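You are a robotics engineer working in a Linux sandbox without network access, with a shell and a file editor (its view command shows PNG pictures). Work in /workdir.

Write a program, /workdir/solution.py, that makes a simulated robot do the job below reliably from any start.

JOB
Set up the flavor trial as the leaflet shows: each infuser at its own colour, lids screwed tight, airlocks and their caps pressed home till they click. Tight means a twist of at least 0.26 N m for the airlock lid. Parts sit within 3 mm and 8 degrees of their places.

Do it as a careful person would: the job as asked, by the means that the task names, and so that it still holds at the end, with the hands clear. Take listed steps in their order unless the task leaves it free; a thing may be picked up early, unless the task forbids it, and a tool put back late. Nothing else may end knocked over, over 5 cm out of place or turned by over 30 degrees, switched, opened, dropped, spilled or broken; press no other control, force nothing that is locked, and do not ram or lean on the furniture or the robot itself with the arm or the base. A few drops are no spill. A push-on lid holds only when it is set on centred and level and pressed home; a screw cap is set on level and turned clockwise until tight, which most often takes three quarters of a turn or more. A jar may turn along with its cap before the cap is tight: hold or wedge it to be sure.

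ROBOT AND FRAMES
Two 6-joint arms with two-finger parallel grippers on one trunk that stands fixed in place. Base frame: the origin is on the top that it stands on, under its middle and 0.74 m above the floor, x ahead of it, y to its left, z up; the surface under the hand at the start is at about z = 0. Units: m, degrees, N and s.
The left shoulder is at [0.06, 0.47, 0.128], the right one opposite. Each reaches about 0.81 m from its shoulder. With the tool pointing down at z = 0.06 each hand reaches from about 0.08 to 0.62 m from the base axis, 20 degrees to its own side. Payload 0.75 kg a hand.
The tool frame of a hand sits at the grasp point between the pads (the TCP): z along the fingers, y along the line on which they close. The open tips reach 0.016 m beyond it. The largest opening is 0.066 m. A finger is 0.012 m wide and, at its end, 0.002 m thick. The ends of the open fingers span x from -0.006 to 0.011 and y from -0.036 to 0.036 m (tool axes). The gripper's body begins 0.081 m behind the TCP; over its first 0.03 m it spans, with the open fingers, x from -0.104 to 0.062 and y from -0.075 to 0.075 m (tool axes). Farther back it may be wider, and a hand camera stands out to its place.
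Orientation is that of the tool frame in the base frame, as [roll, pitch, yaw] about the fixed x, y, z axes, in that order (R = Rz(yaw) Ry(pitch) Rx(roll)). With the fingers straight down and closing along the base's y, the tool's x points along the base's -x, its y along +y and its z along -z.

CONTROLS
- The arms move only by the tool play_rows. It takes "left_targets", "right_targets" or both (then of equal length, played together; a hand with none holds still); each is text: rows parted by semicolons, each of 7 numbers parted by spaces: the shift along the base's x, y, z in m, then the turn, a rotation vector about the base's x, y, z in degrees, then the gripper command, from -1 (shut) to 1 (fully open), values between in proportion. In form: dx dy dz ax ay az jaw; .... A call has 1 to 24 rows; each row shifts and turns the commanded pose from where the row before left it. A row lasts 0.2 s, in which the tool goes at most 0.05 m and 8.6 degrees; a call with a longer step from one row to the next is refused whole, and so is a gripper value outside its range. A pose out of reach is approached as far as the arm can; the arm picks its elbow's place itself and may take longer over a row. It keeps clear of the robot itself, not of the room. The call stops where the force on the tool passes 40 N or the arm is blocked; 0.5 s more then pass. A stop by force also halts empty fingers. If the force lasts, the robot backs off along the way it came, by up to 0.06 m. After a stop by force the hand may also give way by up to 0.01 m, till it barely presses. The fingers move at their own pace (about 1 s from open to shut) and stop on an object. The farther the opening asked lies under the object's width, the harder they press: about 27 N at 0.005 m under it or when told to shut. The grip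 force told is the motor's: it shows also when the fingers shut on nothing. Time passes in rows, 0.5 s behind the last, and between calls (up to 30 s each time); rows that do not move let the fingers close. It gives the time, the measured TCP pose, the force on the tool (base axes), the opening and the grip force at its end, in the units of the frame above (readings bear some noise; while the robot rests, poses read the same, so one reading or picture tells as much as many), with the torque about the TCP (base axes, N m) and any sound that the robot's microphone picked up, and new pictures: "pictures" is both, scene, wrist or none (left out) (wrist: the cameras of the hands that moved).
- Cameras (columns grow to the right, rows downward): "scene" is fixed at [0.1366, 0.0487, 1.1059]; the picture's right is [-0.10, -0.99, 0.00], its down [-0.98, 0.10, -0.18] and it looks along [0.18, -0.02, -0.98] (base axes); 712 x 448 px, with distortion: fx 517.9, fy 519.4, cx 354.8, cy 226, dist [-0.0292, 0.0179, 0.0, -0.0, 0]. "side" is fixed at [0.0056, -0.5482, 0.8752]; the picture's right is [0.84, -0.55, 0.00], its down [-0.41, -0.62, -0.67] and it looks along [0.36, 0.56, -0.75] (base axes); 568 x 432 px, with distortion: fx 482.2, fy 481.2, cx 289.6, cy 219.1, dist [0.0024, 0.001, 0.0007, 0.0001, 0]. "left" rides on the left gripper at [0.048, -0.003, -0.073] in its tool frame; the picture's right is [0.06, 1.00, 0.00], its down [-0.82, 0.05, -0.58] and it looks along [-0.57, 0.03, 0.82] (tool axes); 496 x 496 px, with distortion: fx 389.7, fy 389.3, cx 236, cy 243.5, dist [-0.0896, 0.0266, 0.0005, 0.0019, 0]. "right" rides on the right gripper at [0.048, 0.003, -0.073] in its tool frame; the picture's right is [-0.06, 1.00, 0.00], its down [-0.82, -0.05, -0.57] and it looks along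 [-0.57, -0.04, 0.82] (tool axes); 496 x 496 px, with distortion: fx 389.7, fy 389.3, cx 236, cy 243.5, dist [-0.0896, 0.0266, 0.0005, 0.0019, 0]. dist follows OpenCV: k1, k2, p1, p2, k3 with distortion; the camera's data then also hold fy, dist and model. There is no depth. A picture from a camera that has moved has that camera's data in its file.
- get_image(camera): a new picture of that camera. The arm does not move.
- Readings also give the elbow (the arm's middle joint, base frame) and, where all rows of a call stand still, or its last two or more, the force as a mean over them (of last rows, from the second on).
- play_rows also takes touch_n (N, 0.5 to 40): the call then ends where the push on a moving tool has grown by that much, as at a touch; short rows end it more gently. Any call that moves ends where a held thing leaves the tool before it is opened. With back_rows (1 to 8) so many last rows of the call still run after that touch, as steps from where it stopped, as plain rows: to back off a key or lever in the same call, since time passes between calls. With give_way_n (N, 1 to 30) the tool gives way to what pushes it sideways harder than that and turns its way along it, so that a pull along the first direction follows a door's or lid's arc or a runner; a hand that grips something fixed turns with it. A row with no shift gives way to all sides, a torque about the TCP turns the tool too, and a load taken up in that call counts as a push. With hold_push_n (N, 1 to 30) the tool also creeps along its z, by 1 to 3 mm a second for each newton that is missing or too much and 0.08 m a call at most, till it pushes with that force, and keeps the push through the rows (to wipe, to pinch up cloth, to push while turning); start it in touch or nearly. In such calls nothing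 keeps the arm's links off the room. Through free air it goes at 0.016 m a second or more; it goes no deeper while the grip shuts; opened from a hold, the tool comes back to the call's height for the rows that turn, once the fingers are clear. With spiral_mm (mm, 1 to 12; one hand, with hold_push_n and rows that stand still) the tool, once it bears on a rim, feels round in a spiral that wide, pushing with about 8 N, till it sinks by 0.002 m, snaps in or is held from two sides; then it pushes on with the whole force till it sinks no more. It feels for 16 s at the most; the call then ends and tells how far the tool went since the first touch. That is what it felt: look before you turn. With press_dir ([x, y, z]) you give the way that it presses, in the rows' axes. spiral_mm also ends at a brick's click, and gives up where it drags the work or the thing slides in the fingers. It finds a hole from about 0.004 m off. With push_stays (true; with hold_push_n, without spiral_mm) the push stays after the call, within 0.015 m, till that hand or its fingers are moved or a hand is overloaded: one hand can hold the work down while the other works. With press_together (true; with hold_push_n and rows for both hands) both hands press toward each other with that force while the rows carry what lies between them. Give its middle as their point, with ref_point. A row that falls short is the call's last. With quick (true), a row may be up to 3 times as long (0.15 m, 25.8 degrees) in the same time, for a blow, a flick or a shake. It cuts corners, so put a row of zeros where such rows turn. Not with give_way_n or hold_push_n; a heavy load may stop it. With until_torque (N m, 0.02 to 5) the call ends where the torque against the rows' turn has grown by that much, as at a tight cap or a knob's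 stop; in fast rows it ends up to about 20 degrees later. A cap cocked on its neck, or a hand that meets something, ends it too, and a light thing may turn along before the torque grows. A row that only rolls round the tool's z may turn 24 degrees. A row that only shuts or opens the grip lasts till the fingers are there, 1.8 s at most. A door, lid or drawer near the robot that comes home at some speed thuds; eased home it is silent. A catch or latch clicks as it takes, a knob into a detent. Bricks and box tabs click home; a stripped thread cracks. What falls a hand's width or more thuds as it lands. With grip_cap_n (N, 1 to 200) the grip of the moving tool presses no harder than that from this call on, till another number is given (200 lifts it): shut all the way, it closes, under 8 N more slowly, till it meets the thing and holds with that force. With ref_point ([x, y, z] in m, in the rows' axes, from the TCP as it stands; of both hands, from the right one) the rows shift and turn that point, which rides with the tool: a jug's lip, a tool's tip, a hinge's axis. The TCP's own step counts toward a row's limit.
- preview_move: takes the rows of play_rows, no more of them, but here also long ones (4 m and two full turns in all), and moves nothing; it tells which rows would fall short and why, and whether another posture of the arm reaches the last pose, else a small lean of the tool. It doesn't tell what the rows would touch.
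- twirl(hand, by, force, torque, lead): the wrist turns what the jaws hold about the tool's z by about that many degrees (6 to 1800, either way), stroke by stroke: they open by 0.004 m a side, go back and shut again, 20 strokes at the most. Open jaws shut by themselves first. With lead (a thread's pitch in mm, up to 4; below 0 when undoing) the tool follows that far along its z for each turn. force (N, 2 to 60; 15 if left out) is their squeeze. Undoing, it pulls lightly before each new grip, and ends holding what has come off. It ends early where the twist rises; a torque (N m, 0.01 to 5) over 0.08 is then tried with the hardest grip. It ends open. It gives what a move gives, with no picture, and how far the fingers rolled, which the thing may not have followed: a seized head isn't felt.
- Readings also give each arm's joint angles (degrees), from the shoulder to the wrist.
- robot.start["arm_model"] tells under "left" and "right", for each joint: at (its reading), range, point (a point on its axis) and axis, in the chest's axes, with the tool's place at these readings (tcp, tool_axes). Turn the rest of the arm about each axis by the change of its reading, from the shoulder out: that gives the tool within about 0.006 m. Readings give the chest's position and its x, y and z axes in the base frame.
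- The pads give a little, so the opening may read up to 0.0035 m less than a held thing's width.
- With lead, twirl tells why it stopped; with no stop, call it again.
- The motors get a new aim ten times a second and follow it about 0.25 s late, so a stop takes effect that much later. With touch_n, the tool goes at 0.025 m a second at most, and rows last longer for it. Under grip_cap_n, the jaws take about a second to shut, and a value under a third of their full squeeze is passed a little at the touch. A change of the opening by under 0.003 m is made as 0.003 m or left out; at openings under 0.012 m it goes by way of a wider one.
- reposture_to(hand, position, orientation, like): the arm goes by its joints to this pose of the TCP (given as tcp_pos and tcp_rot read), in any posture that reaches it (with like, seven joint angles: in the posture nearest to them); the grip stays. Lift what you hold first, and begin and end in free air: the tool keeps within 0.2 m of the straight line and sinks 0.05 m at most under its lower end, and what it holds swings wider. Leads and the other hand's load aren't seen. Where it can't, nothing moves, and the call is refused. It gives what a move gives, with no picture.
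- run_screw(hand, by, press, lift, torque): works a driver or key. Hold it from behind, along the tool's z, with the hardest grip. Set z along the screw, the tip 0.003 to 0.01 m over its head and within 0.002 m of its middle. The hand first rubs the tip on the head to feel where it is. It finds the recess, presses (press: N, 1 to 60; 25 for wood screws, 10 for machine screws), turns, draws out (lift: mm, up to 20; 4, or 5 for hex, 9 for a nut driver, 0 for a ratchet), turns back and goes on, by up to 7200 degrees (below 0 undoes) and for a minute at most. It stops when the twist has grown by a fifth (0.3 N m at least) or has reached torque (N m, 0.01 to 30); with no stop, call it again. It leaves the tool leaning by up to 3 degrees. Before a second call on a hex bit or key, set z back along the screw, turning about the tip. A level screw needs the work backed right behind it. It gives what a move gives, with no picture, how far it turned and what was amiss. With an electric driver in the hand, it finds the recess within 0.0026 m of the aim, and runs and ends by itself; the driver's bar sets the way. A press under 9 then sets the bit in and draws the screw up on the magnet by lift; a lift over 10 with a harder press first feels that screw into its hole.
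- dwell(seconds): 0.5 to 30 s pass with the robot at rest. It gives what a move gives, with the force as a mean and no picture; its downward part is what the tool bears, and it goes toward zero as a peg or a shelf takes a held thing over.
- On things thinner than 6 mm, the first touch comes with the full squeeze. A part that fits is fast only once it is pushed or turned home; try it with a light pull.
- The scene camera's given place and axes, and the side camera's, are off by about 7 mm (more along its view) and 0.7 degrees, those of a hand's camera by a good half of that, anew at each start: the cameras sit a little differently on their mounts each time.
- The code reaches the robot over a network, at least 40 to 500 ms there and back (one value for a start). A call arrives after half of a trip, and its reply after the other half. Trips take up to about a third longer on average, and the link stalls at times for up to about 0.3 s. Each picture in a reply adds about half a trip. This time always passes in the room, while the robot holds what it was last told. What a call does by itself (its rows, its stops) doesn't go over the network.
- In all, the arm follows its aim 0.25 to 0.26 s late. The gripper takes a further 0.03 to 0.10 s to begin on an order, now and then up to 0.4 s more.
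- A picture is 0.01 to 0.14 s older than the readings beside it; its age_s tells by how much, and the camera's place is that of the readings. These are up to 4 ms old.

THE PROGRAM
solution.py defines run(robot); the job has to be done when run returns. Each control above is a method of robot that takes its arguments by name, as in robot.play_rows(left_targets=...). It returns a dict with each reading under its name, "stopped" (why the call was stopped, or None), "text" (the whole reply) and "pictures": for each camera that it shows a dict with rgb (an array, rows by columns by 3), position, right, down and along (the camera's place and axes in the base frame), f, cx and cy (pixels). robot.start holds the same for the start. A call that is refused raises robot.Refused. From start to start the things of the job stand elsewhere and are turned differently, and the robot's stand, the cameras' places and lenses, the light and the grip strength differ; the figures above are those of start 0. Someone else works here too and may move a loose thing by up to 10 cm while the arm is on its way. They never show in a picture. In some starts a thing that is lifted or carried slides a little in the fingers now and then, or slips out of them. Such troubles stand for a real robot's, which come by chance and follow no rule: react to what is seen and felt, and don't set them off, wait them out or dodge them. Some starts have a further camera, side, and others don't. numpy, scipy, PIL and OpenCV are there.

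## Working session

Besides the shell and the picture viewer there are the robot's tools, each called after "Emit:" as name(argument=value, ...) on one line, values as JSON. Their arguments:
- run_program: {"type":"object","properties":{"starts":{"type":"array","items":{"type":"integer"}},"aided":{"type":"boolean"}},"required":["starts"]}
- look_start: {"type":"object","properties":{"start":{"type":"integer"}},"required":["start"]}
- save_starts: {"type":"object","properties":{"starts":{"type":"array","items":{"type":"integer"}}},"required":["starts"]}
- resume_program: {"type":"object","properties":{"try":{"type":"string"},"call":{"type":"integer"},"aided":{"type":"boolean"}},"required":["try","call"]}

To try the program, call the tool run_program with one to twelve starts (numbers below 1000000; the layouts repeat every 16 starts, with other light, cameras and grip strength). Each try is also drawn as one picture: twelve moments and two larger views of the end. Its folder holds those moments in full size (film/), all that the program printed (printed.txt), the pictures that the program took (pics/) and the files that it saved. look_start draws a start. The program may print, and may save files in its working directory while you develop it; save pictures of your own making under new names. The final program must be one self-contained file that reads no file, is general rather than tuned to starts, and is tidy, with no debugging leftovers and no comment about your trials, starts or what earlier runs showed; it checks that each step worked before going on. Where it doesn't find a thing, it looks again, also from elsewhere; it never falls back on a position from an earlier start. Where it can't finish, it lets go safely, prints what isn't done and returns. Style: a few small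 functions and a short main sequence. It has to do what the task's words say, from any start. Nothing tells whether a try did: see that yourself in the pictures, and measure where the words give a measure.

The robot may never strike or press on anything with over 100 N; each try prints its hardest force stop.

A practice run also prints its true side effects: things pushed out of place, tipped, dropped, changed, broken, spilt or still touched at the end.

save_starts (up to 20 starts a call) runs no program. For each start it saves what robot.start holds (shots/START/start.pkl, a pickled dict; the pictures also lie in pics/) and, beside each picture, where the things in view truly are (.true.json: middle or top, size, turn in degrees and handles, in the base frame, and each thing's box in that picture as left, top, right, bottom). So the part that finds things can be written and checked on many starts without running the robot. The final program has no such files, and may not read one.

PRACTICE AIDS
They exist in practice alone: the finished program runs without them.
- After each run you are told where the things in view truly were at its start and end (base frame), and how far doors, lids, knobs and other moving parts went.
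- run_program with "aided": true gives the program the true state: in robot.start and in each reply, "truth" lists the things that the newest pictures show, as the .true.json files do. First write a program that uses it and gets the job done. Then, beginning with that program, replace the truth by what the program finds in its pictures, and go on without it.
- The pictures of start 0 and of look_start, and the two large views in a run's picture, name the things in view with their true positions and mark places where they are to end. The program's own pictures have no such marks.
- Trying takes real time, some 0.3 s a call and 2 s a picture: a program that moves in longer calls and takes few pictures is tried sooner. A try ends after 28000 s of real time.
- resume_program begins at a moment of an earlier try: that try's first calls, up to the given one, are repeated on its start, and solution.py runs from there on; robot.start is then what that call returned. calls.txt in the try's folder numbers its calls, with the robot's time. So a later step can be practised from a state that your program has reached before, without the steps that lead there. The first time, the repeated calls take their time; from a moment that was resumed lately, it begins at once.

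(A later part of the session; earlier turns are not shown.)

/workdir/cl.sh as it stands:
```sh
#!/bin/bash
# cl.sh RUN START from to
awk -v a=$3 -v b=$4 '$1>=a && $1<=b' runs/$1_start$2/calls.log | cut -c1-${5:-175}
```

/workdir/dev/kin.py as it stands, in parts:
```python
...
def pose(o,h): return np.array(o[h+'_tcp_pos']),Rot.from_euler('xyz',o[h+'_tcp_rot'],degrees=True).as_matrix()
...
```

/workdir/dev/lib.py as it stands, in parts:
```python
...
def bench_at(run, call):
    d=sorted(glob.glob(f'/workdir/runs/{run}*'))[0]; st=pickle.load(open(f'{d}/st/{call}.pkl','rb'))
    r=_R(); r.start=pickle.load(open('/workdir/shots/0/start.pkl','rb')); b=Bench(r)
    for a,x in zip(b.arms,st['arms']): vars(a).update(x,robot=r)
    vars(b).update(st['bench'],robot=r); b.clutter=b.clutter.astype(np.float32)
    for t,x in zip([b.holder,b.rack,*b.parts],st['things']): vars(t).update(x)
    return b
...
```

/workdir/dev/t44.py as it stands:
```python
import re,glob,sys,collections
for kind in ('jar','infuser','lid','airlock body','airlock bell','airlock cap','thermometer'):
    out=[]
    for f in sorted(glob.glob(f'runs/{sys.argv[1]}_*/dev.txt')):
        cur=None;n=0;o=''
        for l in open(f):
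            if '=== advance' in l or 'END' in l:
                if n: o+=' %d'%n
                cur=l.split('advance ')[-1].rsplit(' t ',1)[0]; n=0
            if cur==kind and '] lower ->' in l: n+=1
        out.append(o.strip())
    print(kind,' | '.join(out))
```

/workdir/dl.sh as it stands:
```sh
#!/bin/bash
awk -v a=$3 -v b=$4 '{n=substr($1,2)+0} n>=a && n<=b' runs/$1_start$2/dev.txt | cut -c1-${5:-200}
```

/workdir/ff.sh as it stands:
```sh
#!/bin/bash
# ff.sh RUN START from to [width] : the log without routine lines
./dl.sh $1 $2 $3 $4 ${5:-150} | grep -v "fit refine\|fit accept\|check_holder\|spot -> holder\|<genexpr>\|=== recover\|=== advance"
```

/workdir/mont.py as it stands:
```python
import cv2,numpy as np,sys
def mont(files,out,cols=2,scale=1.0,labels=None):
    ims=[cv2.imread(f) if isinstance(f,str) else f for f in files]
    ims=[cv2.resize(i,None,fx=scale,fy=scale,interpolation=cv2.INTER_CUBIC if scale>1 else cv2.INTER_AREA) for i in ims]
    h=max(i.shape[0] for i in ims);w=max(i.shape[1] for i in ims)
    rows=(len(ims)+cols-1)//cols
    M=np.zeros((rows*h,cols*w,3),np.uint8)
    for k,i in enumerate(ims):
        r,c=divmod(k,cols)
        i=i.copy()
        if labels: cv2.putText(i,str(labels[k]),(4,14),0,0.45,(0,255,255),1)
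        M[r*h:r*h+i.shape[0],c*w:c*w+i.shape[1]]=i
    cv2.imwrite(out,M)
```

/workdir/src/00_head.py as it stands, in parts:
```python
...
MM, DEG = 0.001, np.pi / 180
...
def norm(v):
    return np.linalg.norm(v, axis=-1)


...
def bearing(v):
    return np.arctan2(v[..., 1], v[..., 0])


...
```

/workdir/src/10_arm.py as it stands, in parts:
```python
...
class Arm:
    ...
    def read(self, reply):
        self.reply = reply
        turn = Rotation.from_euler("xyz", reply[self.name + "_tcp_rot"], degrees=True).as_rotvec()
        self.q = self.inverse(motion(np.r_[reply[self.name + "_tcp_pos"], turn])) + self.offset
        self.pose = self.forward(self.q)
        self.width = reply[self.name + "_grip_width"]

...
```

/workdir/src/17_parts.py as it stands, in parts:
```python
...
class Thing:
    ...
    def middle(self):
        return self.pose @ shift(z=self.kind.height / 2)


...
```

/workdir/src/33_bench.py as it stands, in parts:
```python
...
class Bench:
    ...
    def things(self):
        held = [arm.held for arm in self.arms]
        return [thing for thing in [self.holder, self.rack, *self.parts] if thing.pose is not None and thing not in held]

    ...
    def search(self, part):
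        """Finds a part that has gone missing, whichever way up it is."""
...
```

View /workdir/v/a.png

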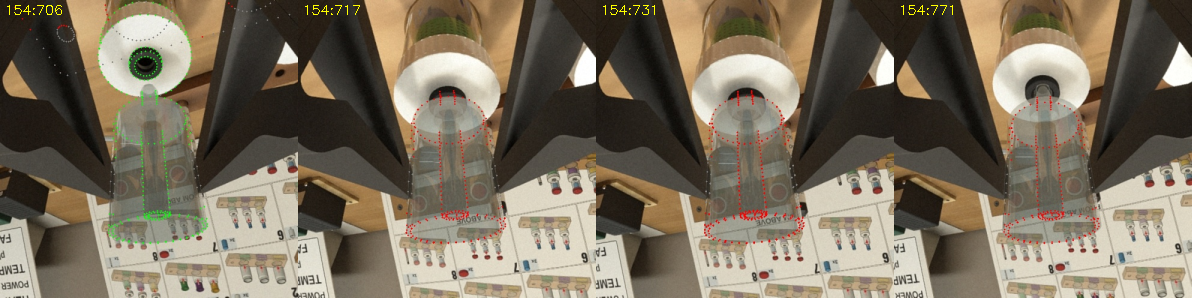

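```bash
cd /workdir && cat > dev/t64.py <<'E'
import re,glob,sys,collections
import numpy as np
M=collections.defaultdict(list)
for f in sorted(glob.glob('runs/04[4-9]_*/dev.txt')+glob.glob('runs/05*/dev.txt')):
    L=[l for l in open(f) if 'fit see_held' in l]; by=collections.OrderedDict()
    for l in L: by.setdefault(l.split()[0],[]).append(l)
    out=[]
    for n,ls in by.items():
        k=ls[0].split()[3]; M[k].append(float(ls[0].split()[4].split('/')[0]))
        if len(ls)>1:
            out.append('%s %s '%(n,k[:4])+' > '.join('%s m%.0f'%(l.split()[4].split('/')[0],np.linalg.norm([float(x) for x in re.search(r'moved \[(.*?)\]',l)[1].split()])) for l in ls))
    if out: print(f[5:-8],len(out),'; '.join(out[:7]))
for k,v in M.items(): print(k,len(v),np.percentile(v,[0,1,5,25,50,90]).round(2))
E
python3 dev/t64.py | cut -c1-330
```

```text
046_start65 1 [812] bell -0.07 m1 > 0.44 m18
046_start67 1 [1019] ther 0.18 m1 > 0.61 m8
046_start72 1 [646] body 0.21 m1 > 0.21 m1
047_start90 1 [695] body 0.22 m3 > 0.22 m4
047_start91 1 [114] body 0.22 m2 > 0.22 m2
047_start94 1 [769] body 0.24 m3 > 0.24 m3
048_start106 1 [695] body 0.24 m1 > 0.24 m1
048_start96 3 [524] lid 0.29 m2 > 0.64 m0; [647] lid 0.38 m0 > 0.45 m2; [918] body 0.25 m0 > 0.26 m4
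049_start125 21 [692] body 0.23 m0 > 0.23 m0; [706] body 0.24 m1 > 0.24 m1; [715] body 0.24 m0 > 0.24 m0; [717] body 0.23 m1 > 0.23 m4; [729] body 0.23 m0 > 0.23 m0; [738] body 0.23 m0 > 0.23 m0; [740] body 0.24 m1 > 0.25 m4
050_start135 2 [372] lid 0.22 m3 > 0.59 m2; [374] lid 0.18 m3 > 0.58 m2
050_start136 1 [636] body 0.17 m1 > 0.17 m1
050_start138 2 [663] body 0.25 m0 > 0.26 m5; [697] body 0.22 m1 > 0.22 m0
051_start154 34 [717] body 0.22 m0 > 0.22 m0; [731] body 0.21 m0 > 0.22 m0; [733] body 0.24 m0 > 0.25 m4; [745] body 0.21 m0 > 0.21 m4; [759] body 0.22 m0 > 0.22 m0; [761] body 0.25 m0 > 0.26 m5; [771] body 0.23 m0 > 0.23 m0
051_start158 1 [725] body 0.18 m2 > 0.17 m2
jar 622 [0.32 0.36 0.38 0.42 0.46 0.55]
infuser 469 [0.48 0.51 0.57 0.67 0.73 0.81]
lid 534 [0.18 0.44 0.51 0.57 0.63 0.72]
body 514 [0.17 0.21 0.23 0.33 0.43 0.54]
bell 826 [-0.07  0.55  0.63  0.69  0.74  0.8 ]
cap 647 [0.44 0.57 0.61 0.69 0.74 0.8 ]
thermometer 109 [0.18 0.26 0.46 0.56 0.64 0.83]
```

```bash
cd /workdir && for r in 044 045 046 047 049; do echo $r; python3 dev/t44.py $r | sed 's/ 1 1 1 |/ ./g' | cut -c1-200; done; for r in 048 050 051; do echo $r; python3 dev/t44.py $r | sed 's/ 1 1 1 |/ ./g' | cut -c1-200; done
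```

```text
044
jar 
infuser 
lid 
airlock body 
airlock bell 
airlock cap 
thermometer 
045
jar 
infuser 
lid 
airlock body 
airlock bell 
airlock cap 
thermometer 
046
jar 1 1 3 | 5 1 1 | . . . 1 1 2 | . . 1 1 2 | 1 1 2
infuser . . . . . . . . . 1 1 1
lid . . . 1 1 18 1 | . . 1 1 2 | 1 3 1 | . 1 1 1 1
airlock body . . 1 13 1 | 1 1 | 1 1 3 | . 3 | . 1 | 1 1 1
airlock bell 1 1 | .  |  | . .  | .  | 1 1 1
airlock cap  | .  |  | 2 1 1 | .  | 1 |  | 1 1 1
thermometer  | 2 |  |  | 1 | 1 |  |  |  | 2
047
jar 7 2 3 | . . . 1 1 5 | 1 1 2 | 1 3 1 | . . 1 1 3
infuser . . . . . . . . . 1 1 2
lid . 1 | 1 3 1 | . . 1 2 1 | . . . 1 1 1
airlock body .  | 1 5 1 | . . 1 2 1 | 3 1 1 | . 1 2 1 | 1 4 1
airlock bell .  | . . . . . . . 1 1 1
airlock cap 3 1 |  | 5 1 1 | . . . 1 1 4 | 3 1 1 | . 1 2 1
thermometer  |  | 1 | 1 | 1 | 1 | 1 | 1 | 1 | 1
049
jar 5 2 1 | . 1 2 1 | 2 1 3 | 5 1 6 | . 5 1 1 | 1 1 5 | . 1 1 5
infuser . . 1 1 2 | 1 1 | . . . . . 1 1 1
lid 2 1 1 3 | 1 1 3 | .  | . 2 1 1 | . 1 1 | 1 1 2 | 2 2 1
airlock body 1 1 2 | . .  | 2 1 1 | 2 1 5 | .  | 1 18 1 | 1 1
airlock bell 1 18 18 18 1 1 | 1 1 18 18 18 18 18 18 18 18 | .  | . . .  | . 
airlock cap .  | 1 1 18 1 |  | 1 1 18 18 18 18 18 | 2 1 1 | 2 2 .  | 2 2 2 | 
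thermometer 1 |  |  |  |  |  |  |  | 1 | 
048
jar . 1 1 5 | 2 1 1 | 1 1 3 | . . 1 1 2 | . . 2 2 1
infuser . . . . . . . . . 1 1 2
lid 1 1 2 | . . . . . 1 1 18 1 | . . 1 1 1
airlock body . . . . . . . . . 1 1 1
airlock bell . . . . . . . . . 1 1 1
airlock cap 1 1 4 | 2 1 1 | 2 1 1 | . . . 3 1 3 | . . 1 1 1
thermometer 1 | 1 | 1 | 1 | 1 | 1 | 1 | 1 | 1 | 5
050
jar 2 2 3 | 1 2 3 | 2 1 1 | 1 1 5 | 4 1 2 | . 1 2 4 | 2 1 2 | 2 2 3 | . . 1 1 1
infuser . . . . . . . . . 1 1 3 | . 1 1 1
lid . 1 1 2 | . . 1 . . 1 1 2 | . . . 1 3 2 | 1 1 1
airlock body . . . . . . . . . . . 1 1 1
airlock bell . . . . . . . . . . . 1 1 1
airlock cap . 1 3 2 | . . . 2 1 2 | . . 1 2 1 | . . 2 1 1
thermometer 1 | 1 | 1 | 1 | 1 | 1 | 1 | 1 | 1 | 1 | 1 | 1
051
jar 2 2 5 | 1 1 3 | 1 1 2 | 1 1 5 | 2 5 1 | . 1 1 3 | . . 2 1 | 1 1 5 | 1 1 1
infuser . . . . . 1 1 18 18 | . . 1 1 3 |  | . 1 1 1
lid 1 1 5 | 1 1 | . . 1 1 2 |  | . . .  | . 1 1 1
airlock body .  | 1 2 1 | . .  | 1 2 1 | 1 1 | 2 18 1 1 |  | . 1 1 1
airlock bell .  | . 1 1 18 18 1 | .  | .  | 1 2 1 |  | . 1 1 1
airlock cap .  | . 1 1 2 | .  | 3 1 2 |  | 1 1 18 |  | 1 3 2 | 1 1 1
thermometer 5 |  | 1 | 3 | 1 |  |  |  |  |  |  | 1
```

```bash
cd /workdir && grep -l "airlock cap does not go in" runs/04*/dev.txt runs/05*/dev.txt; for f in $(grep -l "airlock cap does not go in" runs/049*/dev.txt); do echo $f; grep -n "DROPPED airlock cap\|pick_up -> airlock cap\|cap does not" $f | cut -c1-120 | head -12; done
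```

```text
runs/049_start115/dev.txt
runs/049_start118/dev.txt
runs/049_start123/dev.txt
runs/051_start154/dev.txt
runs/049_start115/dev.txt
507:[935] pick_up -> airlock cap left slot 2 tilt 0 head 50 open 58 cost 0.4 turn True at [123.7  43.9   5.3] F [ 2.2 -2
532:[979] pick_up -> airlock cap right slot 0 tilt -0 head -40 open 58 cost 0.3 turn True at [ 121.5 -200.8    7.4] F [-
556:[1022] pick_up -> airlock cap right slot 1 tilt -12 head -170 open 58 cost 3.2 turn True at [181.4 -51.1   4.2] F [-
558:[1025] DROPPED airlock cap [172.9 -54.1 161.9]
575:[1048] !!! MISHAP the airlock cap does not lie as it seemed
587:[1064] pick_up -> airlock cap right slot 1 tilt -12 head -170 open 58 cost 1.5 turn True at [178.5 -64.1   7. ] F [-
646:[1256] !!! MISHAP the airlock cap does not go in
660:[1282] pick_up -> airlock cap right slot 1 tilt -12 head 80 open 58 cost 2.1 turn True at [139.7 -57.    7.5] F [1.2
runs/049_start118/dev.txt
585:[1082] pick_up -> airlock cap left slot 1 tilt -12 head -80 open 58 cost 1.4 turn True at [161.4  -3.5   6.6] F [ 0.
609:[1118] pick_up -> airlock cap left slot 0 tilt -12 head 150 open 58 cost 1.0 turn True at [253.  156.    5.5] F [-1.
634:[1159] pick_up -> airlock cap right slot 2 tilt -12 head 150 open 58 cost 1.3 turn True at [275.  -19.6   8. ] F [-2
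636:[1162] DROPPED airlock cap [284.3 -29.3 213.8]
653:[1181] !!! MISHAP the airlock cap does not lie as it seemed
665:[1197] pick_up -> airlock cap right slot 2 tilt 12 head 60 open 58 cost 1.1 turn True at [270.7  17.7   5.7] F [-1.8
724:[1383] !!! MISHAP the airlock cap does not go in
738:[1407] pick_up -> airlock cap right slot 2 tilt -12 head 80 open 58 cost 1.9 turn True at [178.8   1.4   8. ] F [-0.
797:[1595] !!! MISHAP the airlock cap does not go in
811:[1620] pick_up -> airlock cap right slot 2 tilt -12 head 110 open 58 cost 13.1 turn True at [240.4   3.2   1.8] F [ 
870:[1796] !!! MISHAP the airlock cap does not go in
884:[1822] pick_up -> airlock cap right slot 2 tilt 12 head 100 open 58 cost 2.1 turn True at [119.4   0.3   5.1] F [ 0.
runs/049_start123/dev.txt
492:[886] pick_up -> airlock cap right slot 2 tilt -0 head -40 open 58 cost 0.5 turn True at [108.2 -56.8   7.2] F [ 0.2
503:[912] !!! MISHAP the airlock cap does not go in
517:[934] pick_up -> airlock cap left slot 0 tilt 0 head 50 open 58 cost 0.3 turn True at [143.7 125.    6. ] F [0.4 2.3
528:[962] !!! MISHAP the airlock cap does not go in
542:[986] pick_up -> airlock cap left slot 1 tilt 12 head -60 open 58 cost 0.9 turn True at [183.1  22.2   6.9] F [0.1 1
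567:[1023] pick_up -> airlock cap left slot 0 tilt 12 head -60 open 58 cost 0.6 turn True at [159.7 117.8   6.1] F [-0.3
591:[1064] pick_up -> airlock cap right slot 2 tilt -0 head -40 open 58 cost 1.0 turn True at [  98.8 -117.7    7.3] F [
```

```bash
cd /workdir && ls runs/051_start154 runs/051_start154/film; ls runs/051_start154/pics | tail -3; tail -30 runs/051_start154/printed.txt | cut -c1-200 | tail -8; grep -h "^1655\|^1654\|^1471\|^1470" runs/051_start154/calls.txt | cut -c1-300
```

```text
runs/051_start154:
calls.log
calls.txt
dev.txt
film
film.png
fits.pkl
ov
pics
printed.txt
solution.py
st

runs/051_start154/film:
00_0s.png
01_103s.png
02_220s.png
03_458s.png
04_698s.png
05_1050s.png
06_1435s.png
07_1909s.png
08_2093s.png
09_2275s.png
10_2469s.png
11_2942s.png
992_scene.png
996_left.json
996_left.png
Trying again: dropped on purpose
Trying again: the hand has met something
Trying again: the hand has met something
Trying again: the hand has met something
Trying again: the hand has met something
Trying again: the hand has met something
Trying again: the hand has met something
Trying again: the hand has met something
1470 2716.5 s play_rows
1471 2717.8 s play_rows
1654 2941.2 s play_rows
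1655 2941.5 s get_image
```

View /workdir/runs/051_start154/film.png

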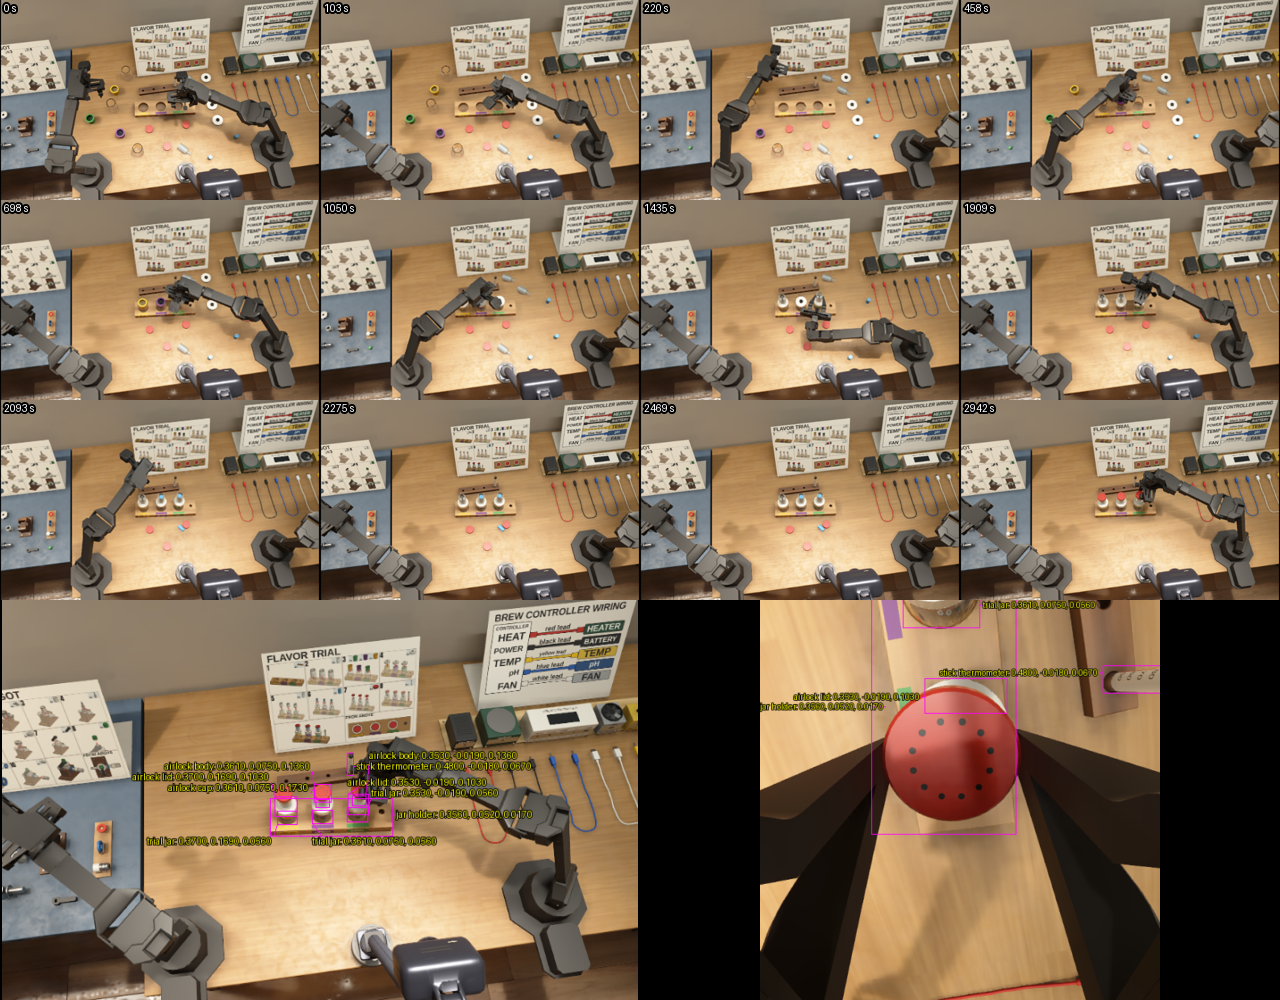

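```bash
cd /workdir && python3 - <<'E'
import glob,re
n=0
for f in sorted(glob.glob('runs/04[0-9]_*/dev.txt')+glob.glob('runs/05*/dev.txt')):
    L=open(f).read().splitlines(); n+=1
    try: C={l.split()[0]:l for l in open(f.replace('dev.txt','calls.log'))}
    except: C={}
    last=''
    for i,l in enumerate(L):
        if 'pick_up -> ' in l: last=l
        if 'STOPPED' in l and 'left the tool' in l and not any('DROPPED' in x for x in L[i:i+2]):
            k=l.split()[0][1:-1]; c=C.get(k,'')
            nxt=[x for x in L[i:i+60] if 'pick_up ' in x and '->' not in x][:1]
            print(f[5:-8],k,' '.join(last.split()[3:5]),'picked at',last.split()[0],'|',c[len(k):70].strip(),'|',nxt[0].split(' at ')[-1] if nxt else '')
print(n)
E
```

```text
040_start54 182 jar right picked at [181] | r travel<put_in [238.4  64.2 192.4] F [2.3 7.3 4.6] w 35.2 | [247.3 -11.1  26.4]
047_start92 549 airlock body picked at [548] | r travel<put_in [ 377.9 -175.6  131.3] F [ 0.5 -0.3 -1.4] w 0.0 | [ 368.4 -197.8   18.4]
048_start104 606 airlock body picked at [605] | l travel<put_in [438.7 180.2 236.8] F [ 8.7 -7.3  5.9] w 0.0 | [486.1 206.3  15.8]
049_start126 121 jar left picked at [120] | l travel<put_in [ 93.1 295.7 176.9] F [ 0.5 -2.4  1.4] w 11.8 jar[ | [ 93.6 304.4  45.6]
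050_start137 94 jar left picked at [93] | l travel<put_in [179.  175.7 134.2] F [-0.3  0.5  1.1] w 0.0 jar[16 | [159.6 214.9  47.5]
050_start139 720 airlock body picked at [719] | r travel<put_in [ 367.9 -315.4  145.4] F [ 0.7 -1.9  0.5] w 0.0 | [ 367.9 -357.7   17. ]
051_start147 1087 airlock bell picked at [851] | r travel<set_down [183.1  32.2 140.8] F [ 0.2 -1.3 -1.4] w 0.0 be | [173.8  -7.    8.6]
051_start154 87 jar left picked at [86] | l travel<put_in [522.6 192.9 140.1] F [0.  0.7 0.7] w 6.2 | [396.  336.   47.8]
72
```

```bash
cd /workdir && ./ff.sh 051 152 595 900 160 | cut -c1-160 | grep -v "fit inspect\|fit <gen" | head -60
```

```text
[595] pick_up -> airlock body left slot 2 tilt -70 head 95 open 51 cost 6.3 turn True at [513.  160.2  16.8] F [-4.2  3.2  2.1] Mz -0.12 w 34.5 g 17 grasp off [
[598] DROPPED airlock body [445.1  89.8 187.1]
[598] !!! MISHAP dropped on purpose
[606] spot -> airlock body 0.72 [454.7  92.6]
[606] spot -> airlock body 0.58 [476.1  15.2] fallen
[610] pick_up airlock body left slot 1 tilt 90 head -10 open 51 cost 12.0 turn True at [429.8 184.7  16.6]
[613]   fit examine body 0.40/0.85 moved [-0.5 -2.  -0.3] tilt 90.9
[616]   fit examine body 0.58/1.00 moved [-0.2 -0.3  0.5] tilt 91.3
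[619]   fit examine body 0.60/1.00 moved [ 0.  -0.1  0.6] tilt 91.4
[619]   fit examine body 0.43/1.00 moved [ 0.2 -0.  -0.1] tilt 88.8 | err [-27.  -30.2  -1.2] tilt 91
[620] reach_in -> [-1.   0.1  2.8] F [ 1.2 -1.4  2.8] Mz -0.05 w 44.4 g 0
[621] pick_up -> airlock body left slot 1 tilt 90 head -11 open 44 cost 15.3 turn False at [429.2 182.3  17.4] F [ 0.7 -0.7  2.6] Mz -0.11 w 33.9 g 20 grasp off
[621] set_down airlock body
[624]   fit see_held body 0.31/0.88 moved [ 0.3 -0.2 -0.1] tilt 90.5
[630] pick_up airlock body left slot 1 tilt -42 head 180 open 51 cost 2.1 turn True at [100.  160.   17.5]
[634]   fit examine body 0.55/1.00 moved [-0.4  0.8  1.9] tilt 89.9
[638]   fit examine body 0.58/1.00 moved [ 0.2 -0.1  0.3] tilt 90.0
[638]   fit examine body 0.40/1.00 moved [1.  0.  0.3] tilt 90.7
[639] reach_in -> [-0.9  0.8  1.1] F [ 1.2 -1.9  3.1] Mz -0.07 w 51.0 g 0
[640] pick_up -> airlock body left slot 1 tilt -42 head 180 open 51 cost 1.2 turn True at [ 99.8 160.7  19.6] F [ 4.  -3.3  1.4] Mz -0.03 w 34.5 g 18 grasp off 
[644]   fit see_held body 0.53/0.88 moved [ 0.4 -0.6 -1.1] tilt 0.7
[644]   fit see_place holder 0.59/0.16 moved [ 0.5  1.7 -0.2] tilt 0.0 | err [ 0.4 -0.9 -0.2] tilt 0
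[644]   fit see_place lid 0.77/0.97 moved [-0.6  1.   0.2] tilt 0.4 | err [ 0.8 -0.9 -0. ] tilt 0
[654] lower -> None s(0.1,1.6,1.9) s(0.6,-0.1,-0.8) s(0.6,0.3,2.0) s(1.1,0.4,2.0) 116(-0.3,-0.1,-1.7|2) 112(-0.2,-0.8,-1.4|4) 108(-0.9,-0.8,-1.3|5) 105(-0.6,-1.
[655]   fit see_held body 0.41/0.88 moved [ 0.1 -0.6 -0.2] tilt 0.6
[659]   fit check_seat body 0.55/1.00 moved [ 0.  -0.4  2.2] tilt 0.5
[659]   fit check_seat body 0.59/1.00 moved [-0.1  0.1  0.7] tilt 0.4
[659]   fit check_seat body 0.59/1.00 moved [ 0.1 -0.4 -1.1] tilt 0.4
[659] press_home airlock body slot 1
[663]   fit check_seat body 0.49/1.00 moved [1.3 0.4 1.3] tilt 0.9
[663]   fit check_seat body 0.58/1.00 moved [-0.1  0.1  0.6] tilt 0.8
[663]   fit check_seat body 0.59/1.00 moved [ 1.3  0.3 -2. ] tilt 0.6
[670]    press None [ 0.4 -0.9  2.2] F [ 10.6 -15.9   5. ] Mz -0.06 w 0.0 g 26
[671]    press 8 [-0.7  0.6  0.5] F [-4.5  9.   3.2] Mz -0.12 w 0.0 g 26
[672]    press 13 [-0.1 -0.5  0.2] F [-1.5  2.4 12.5] Mz -0.05 w 0.0 g 26
[673]    press 18 [-0.1 -0.6  0.1] F [ 3.9 -3.6 20.9] Mz -0.03 w 0.0 g 26
[674]    HEARD ['heard: snap']
[674]    press 23 [-0.3 -0.2 -0.6] F [-2.4  1.8 22.4] Mz -0.07 w 0.0 g 25
[676]    press 23 [-0.3  0.  29.9] F [-8.6 14.4 -6.6] Mz 0.06 w 0.0 g 25
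[676] pick_up airlock body left slot 0 tilt 110 head -33 open 51 cost 10.2 turn False at [486.2 205.5  16.5]
[679]   fit examine body 0.52/0.93 moved [-0.2  0.5  1. ] tilt 91.8 | err [ 5.  -2.  -0.5] tilt 91
[683]   fit examine body 0.55/0.92 moved [ 0.3 -0.3 -0. ] tilt 91.9 | err [ 5.3 -2.3 -0.5] tilt 91
[683]   fit examine body 0.44/1.00 moved [ 0.3 -0.2 -0.1] tilt 87.3 | err [ 26.3 -16.4  -1.4] tilt 91
[684] reach_in -> [ 0.9 -0.3  2. ] F [-9.7  5.7  0.7] Mz -0.06 w 51.0 g 0
[685] pick_up -> airlock body left slot 0 tilt 110 head -34 open 51 cost 9.6 turn False at [486.3 205.7  17.5] F [-9.8  5.5  0.8] Mz 0.06 w 34.2 g 19 grasp off 
[685] set_down airlock body
[689]   fit see_held body 0.30/0.86 moved [-0.5  0.   0.7] tilt 90.8 | err [ 2.8 -1.   4.3] tilt 89
[695] pick_up airlock body left slot 0 tilt -42 head 180 open 51 cost 2.0 turn True at [100.  160.   17.5]
[699]   fit examine body 0.54/1.00 moved [1.8 2.3 1.8] tilt 90.0 | err [2.8 0.3 1.3] tilt 90
[703]   fit examine body 0.55/1.00 moved [0.1 0.1 0.2] tilt 90.0 | err [2.9 0.4 1.6] tilt 90
[703]   fit examine body 0.39/1.00 moved [1.  0.  0.3] tilt 90.7 | err [28.9  0.3  1.9] tilt 90
[704] reach_in -> [-1.2 -0.3  0.1] F [ 1.4 -1.8  3.7] Mz -0.03 w 51.0 g 0
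[705] pick_up -> airlock body left slot 0 tilt -42 head 180 open 51 cost 1.2 turn True at [101.9 162.4  19.6] F [ 3.6 -3.5  3.1] Mz -0.05 w 34.2 g 18 grasp off 
[709]   fit see_held body 0.56/0.89 moved [-0.5  0.  -0.3] tilt 0.8 | err [ 4.   0.3 -0.6] tilt 1
[709]   fit see_place holder 0.71/0.18 moved [ 1.8  0.4 -0.6] tilt 0.0 | err [ 2.2 -0.5 -0.6] tilt 0
[709]   fit see_place lid 0.77/1.00 moved [-0.6  0.5 -0.1] tilt 0.2 | err [ 3.5  0.2 -0.7] tilt 0
[716] lower -> None s(-0.2,0.3,-0.9) 116(-1.0,-0.9,-0.7|2) 112(-1.1,-0.5,0.1|3) 108(-1.3,-0.5,-0.2|4) 105(-1.2,-0.5,0.5|3) 102(-1.3,-0.2,-0.5|4)
[717]   fit see_held body 0.45/0.89 moved [-0.1  0.1 -0. ] tilt 0.3 | err [ 4.3  0.9 -0.7] tilt 1
[721]   fit check_seat body 0.57/1.00 moved [0.9 0.8 0.9] tilt 0.2 | err [ 4.4  1.  -0.8] tilt 0
[721]   fit check_seat body 0.63/1.00 moved [0.1 0.1 0.5] tilt 0.1 | err [ 4.6  1.  -0.3] tilt 0
```

```bash
cd /workdir && ./ff.sh 051 152 735 1000 170 | cut -c1-170 | grep -v "fit inspect\|fit <gen\|spot ->" | head -50; cat mo.py | head -30
```

```text
[735]    press 13 [-0.2 -1.  21.8] F [-4.2  3.7 -5.4] Mz 0.09 w 0.0 g 5
[735] pick_up airlock body right slot 2 tilt -42 head 103 open 44 cost 31.1 turn True at [464.   54.2  15.7]
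[741]    STOPPED stopped in row 2 (right hand): the force on the tool passed its limit at 46 N (the readings are from after the stop); the commanded pose is now the me
[741] !!! MISHAP the hand has met something
[742]    TEXT ['stops so far: 1, the hardest at 46 N']
[747] pick_up airlock body right slot 2 tilt -42 head 103 open 44 cost 31.1 turn True at [464.   54.2  15.7]
[750]    STOPPED stopped in row 2 (right hand): the force on the tool passed its limit at 43 N (the readings are from after the stop); the commanded pose is now the me
[750] !!! MISHAP the hand has met something
[751]    TEXT ['stops so far: 2, the hardest at 46 N']
[756] pick_up airlock body right slot 2 tilt -42 head 103 open 44 cost 31.1 turn True at [464.   54.2  15.7]
[759]    STOPPED stopped in row 3 (right hand): the force on the tool passed its limit at 49 N (the readings are from after the stop); the commanded pose is now the me
[759] !!! MISHAP the hand has met something
[760]    TEXT ['stops so far: 3, the hardest at 49 N']
[765] pick_up airlock body right slot 2 tilt -42 head 103 open 44 cost 31.1 turn True at [464.   54.2  15.7]
[768]    STOPPED stopped in row 3 (right hand): the force on the tool passed its limit at 45 N (the readings are from after the stop); the commanded pose is now the me
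[768] !!! MISHAP the hand has met something
[769]    TEXT ['stops so far: 4, the hardest at 49 N']
[774] pick_up airlock body right slot 2 tilt -42 head 103 open 44 cost 31.1 turn True at [464.   54.2  15.7]
[777]    STOPPED stopped in row 2 (right hand): the force on the tool passed its limit at 40 N (the readings are from after the stop); the commanded pose is now the me
[777] !!! MISHAP the hand has met something
[778]    TEXT ['stops so far: 5, the hardest at 49 N']
[783] pick_up airlock body right slot 2 tilt -42 head 103 open 44 cost 31.1 turn True at [464.   54.2  15.7]
[786]    STOPPED stopped in row 2 (right hand): the force on the tool passed its limit at 44 N (the readings are from after the stop); the commanded pose is now the me
[786] !!! MISHAP the hand has met something
[787]    TEXT ['stops so far: 6, the hardest at 49 N']
[792] pick_up airlock body right slot 2 tilt -42 head 103 open 44 cost 31.1 turn True at [464.   54.2  15.7]
[795]    STOPPED stopped in row 2 (right hand): the force on the tool passed its limit at 48 N (the readings are from after the stop); the commanded pose is now the me
[795] !!! MISHAP the hand has met something
[796]    TEXT ['stops so far: 7, the hardest at 49 N']
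[801] pick_up airlock body right slot 2 tilt -42 head 103 open 44 cost 31.1 turn True at [464.   54.2  15.7]
[804]    STOPPED stopped in row 2 (right hand): the force on the tool passed its limit at 46 N (the readings are from after the stop); the commanded pose is now the me
[804] !!! MISHAP the hand has met something
[805]    TEXT ['stops so far: 8, the hardest at 49 N']
[809] END t 1309 real 1586 cpu 192 mem 443
import sys,glob,cv2,pickle
from mont import mont
# mo.py RUN start:n,start:n [cols] [scale] [raw]
ims=[];ns=sys.argv[2].split(',')
for x in ns:
    s,n=x.split(':'); d=glob.glob(f'runs/{sys.argv[1]}_start{s}')[0]
    if len(sys.argv)>5: im=cv2.imdecode(pickle.load(open(f'{d}/ov/{int(n):04d}.pic','rb'))['rgb'],1)[...,::-1]; ims.append((im[::-1,::-1] if im.shape[0]==im.shape[1] else im).copy())
    else: ims.append(cv2.imread(f'{d}/ov/{int(n):04d}.jpg'))
mont(ims,'v/a.png',cols=int(sys.argv[3]) if len(sys.argv)>3 else 3,scale=float(sys.argv[4]) if len(sys.argv)>4 else 1,labels=ns)
```

```bash
cd /workdir && ./cl.sh 051 152 736 751 130; ./cl.sh 051 145 520 700 130 | grep -B2 -A0 "relax<free" | head -20; cat > dev/t65.py <<'E'
exec(open('/workdir/dev/lib.py').read())
import os
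run=sys.argv[1]; call=max(c for c in (int(f[:-4]) for f in os.listdir(glob.glob('/workdir/runs/'+run)[0]+'/st')) if c<=int(sys.argv[2]))
b=bench_at(run,call); b.tried=[]
for t in b.things():
    if t.slot is None: print(t.kind.name,t.middle()[:3,3]*1000,'axis',t.pose[:3,2].round(1), bearing(t.pose[:3,0])/DEG)
for a in b.arms: print(a.name,[ (p[:3,3]*1000).round() for p in a.bumps])
E
timeout 100 python3 dev/t65.py 051_start152 756; python3 mo.py 051 152:606,152:609 2 1
```

```text
736 l park<travel [307.2 604.9 336.7] F [6.7 3.7 7.2] w 0.0
737 l park<travel [240.5 644.7 333. ] F [3.9 4.6 5.9] w 0.0
738 l anchor<park [240.3 644.2 333. ] F [4.8 4.2 5.7] w 0.0
739 r travel<pick_up [496.1 -39.8 180.8] F [-15.   -9.9  -2.7] w 44.1
740 r travel<pick_up [480.8  12.7 134. ] F [12.3  9.4 35. ] w 44.1 bod[462, 57, 18]/90/15
741 r travel<pick_up [480.1  12.8 136.4] F [-14.  -10.1  -1. ] w 44.1 bod[462, 57, 18]/90/15
742 r relax<free_hands [480.2  12.9 136.6] F [-13.2  -9.7  -1.3] w 44.1 bod[462, 57, 18]/90/15
743 r free_hands<persist [486.7 -10.4 146.4] F [15.7 10.  -0.3] w 44.1
744 r park<overview [ 315.6 -631.2  346.2] F [ 6.5 -3.7  6.6] w 44.1
745 r park<overview [ 250.9 -644.9  346.4] F [ 4.4 -5.   5.8] w 44.1
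746 r anchor<park [ 248.1 -648.8  330.2] F [ 4.8 -4.1  5.9] w 44.1
748 r travel<pick_up [498.9 -40.4 181.7] F [-6.2 -3.1  1.1] w 44.1
749 r travel<pick_up [480.6  12.6 134.6] F [12.9 10.2 34.5] w 44.1 bod[462, 57, 18]/90/15
750 r travel<pick_up [480.3  12.  136.4] F [-11.8  -9.   -0.9] w 44.1 bod[462, 57, 18]/90/15
751 r relax<free_hands [480.3  12.  136.5] F [-11.   -7.8  -1.1] w 44.1 bod[462, 57, 18]/90/15
544 r travel<pick_up [ 573.3 -468.5   81.4] F [1.6 0.3 1.9] w 65.7
545 r travel<pick_up [ 576.1 -471.9   72.8] F [2.9 1.8 5.1] w 65.5
547 r relax<free_hands [ 576.5 -474.7   70.2] F [ 1.4  0.6 -1.1] w 65.7
--
557 r travel<pick_up [ 480.2 -114.7  145.6] F [-0.3 -2.6 36. ] w 65.2
558 r travel<pick_up [ 482.  -115.7  147.2] F [-1.2 -1.3  1.1] w 65.5 bod[530, -107, 18]/90/140
559 r relax<free_hands [ 482.1 -115.7  147.4] F [-1.7 -0.8  0.8] w 65.7 bod[530, -107, 18]/90/140
--
565 r travel<pick_up [ 451.8 -114.3  147.4] F [ 0.8  0.7 10.4] w 65.7 the[405, -99, 67]/1/-88
566 r travel<pick_up [ 468.6 -107.   148.1] F [-0.8 -1.7  0.7] w 65.7
567 r relax<free_hands [ 468.5 -107.   148.5] F [-0.5 -0.9  0.6] w 65.7
--
573 r travel<pick_up [ 452.4 -113.3  149.2] F [ 0.4  0.3 13. ] w 65.9 the[410, -99, 67]/6/-90
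574 r travel<pick_up [ 471.  -107.9  150.8] F [-1.4 -0.3  1.3] w 65.7
575 r relax<free_hands [ 471.  -107.9  151.1] F [-1.2 -1.   0.3] w 65.7
--
581 r travel<pick_up [ 452.2 -111.6  147.3] F [ 1.3  1.3 12.5] w 65.7 the[406, -98, 67]/2/-92
582 r travel<pick_up [ 466.8 -105.   148.3] F [-1.2 -2.3  1.2] w 65.7
583 r relax<free_hands [ 466.8 -105.   148.6] F [-1.3 -2.   0.8] w 65.7
--
holder [321.2  14.5  17. ] axis [0. 0. 1.] -91.82757276618914
rack [432.4  23.7  11. ] axis [-0. -0.  1.] 102.77732387613283
airlock cap [138.  -14.    5.6] axis [0. 0. 1.] 0.0
airlock cap [104.   64.    5.6] axis [0. 0. 1.] 0.0
airlock cap [220.  102.    5.6] axis [0. 0. 1.] 0.0
airlock body [464.   54.2  15.7] axis [ 0.2 -1.  -0. ] 106.51755712979607
airlock bell [ 118.  -106.    18.8] axis [0. 0. 1.] 0.0
airlock bell [ 470.  -162.    18.8] axis [0. 0. 1.] 0.0
airlock bell [521.1  93.3  17.6] axis [-0.  0.  1.] 1.1714565279984326e-05
thermometer [451.9 -63.3  66. ] axis [0. 0. 1.] -0.00021875514246274755
left []
right [array([479.,   9., 124.]), array([479.,   8., 124.])][ WARN:0@0.008] global loadsave.cpp:275 findDecoder imread_('runs/051_start152/ov/0606.jpg'): can't open/read file: check file path/integrity
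[ WARN:0@0.008] global loadsave.cpp:275 findDecoder imread_('runs/051_start152/ov/0609.jpg'): can't open/read file: check file path/integrity
Traceback (most recent call last):
  File "/workdir/mo.py", line 9, in <module>
    mont(ims,'v/a.png',cols=int(sys.argv[3]) if len(sys.argv)>3 else 3,scale=float(sys.argv[4]) if len(sys.argv)>4 else 1,labels=ns)
    ~~~~^^^^^^^^^^^^^^^^^^^^^^^^^^^^^^^^^^^^^^^^^^^^^^^^^^^^^^^^^^^^^^^^^^^^^^^^^^^^^^^^^^^^^^^^^^^^^^^^^^^^^^^^^^^^^^^^^^^^^^^^^^^^
  File "/workdir/mont.py", line 4, in mont
    ims=[cv2.resize(i,None,fx=scale,fy=scale,interpolation=cv2.INTER_CUBIC if scale>1 else cv2.INTER_AREA) for i in ims]
         ~~~~~~~~~~^^^^^^^^^^^^^^^^^^^^^^^^^^^^^^^^^^^^^^^^^^^^^^^^^^^^^^^^^^^^^^^^^^^^^^^^^^^^^^^^^^^^^^^
cv2.error: OpenCV(4.12.0) /io/opencv/modules/imgproc/src/resize.cpp:4208: error: (-215:Assertion failed) !ssize.empty() in function 'resize'
```

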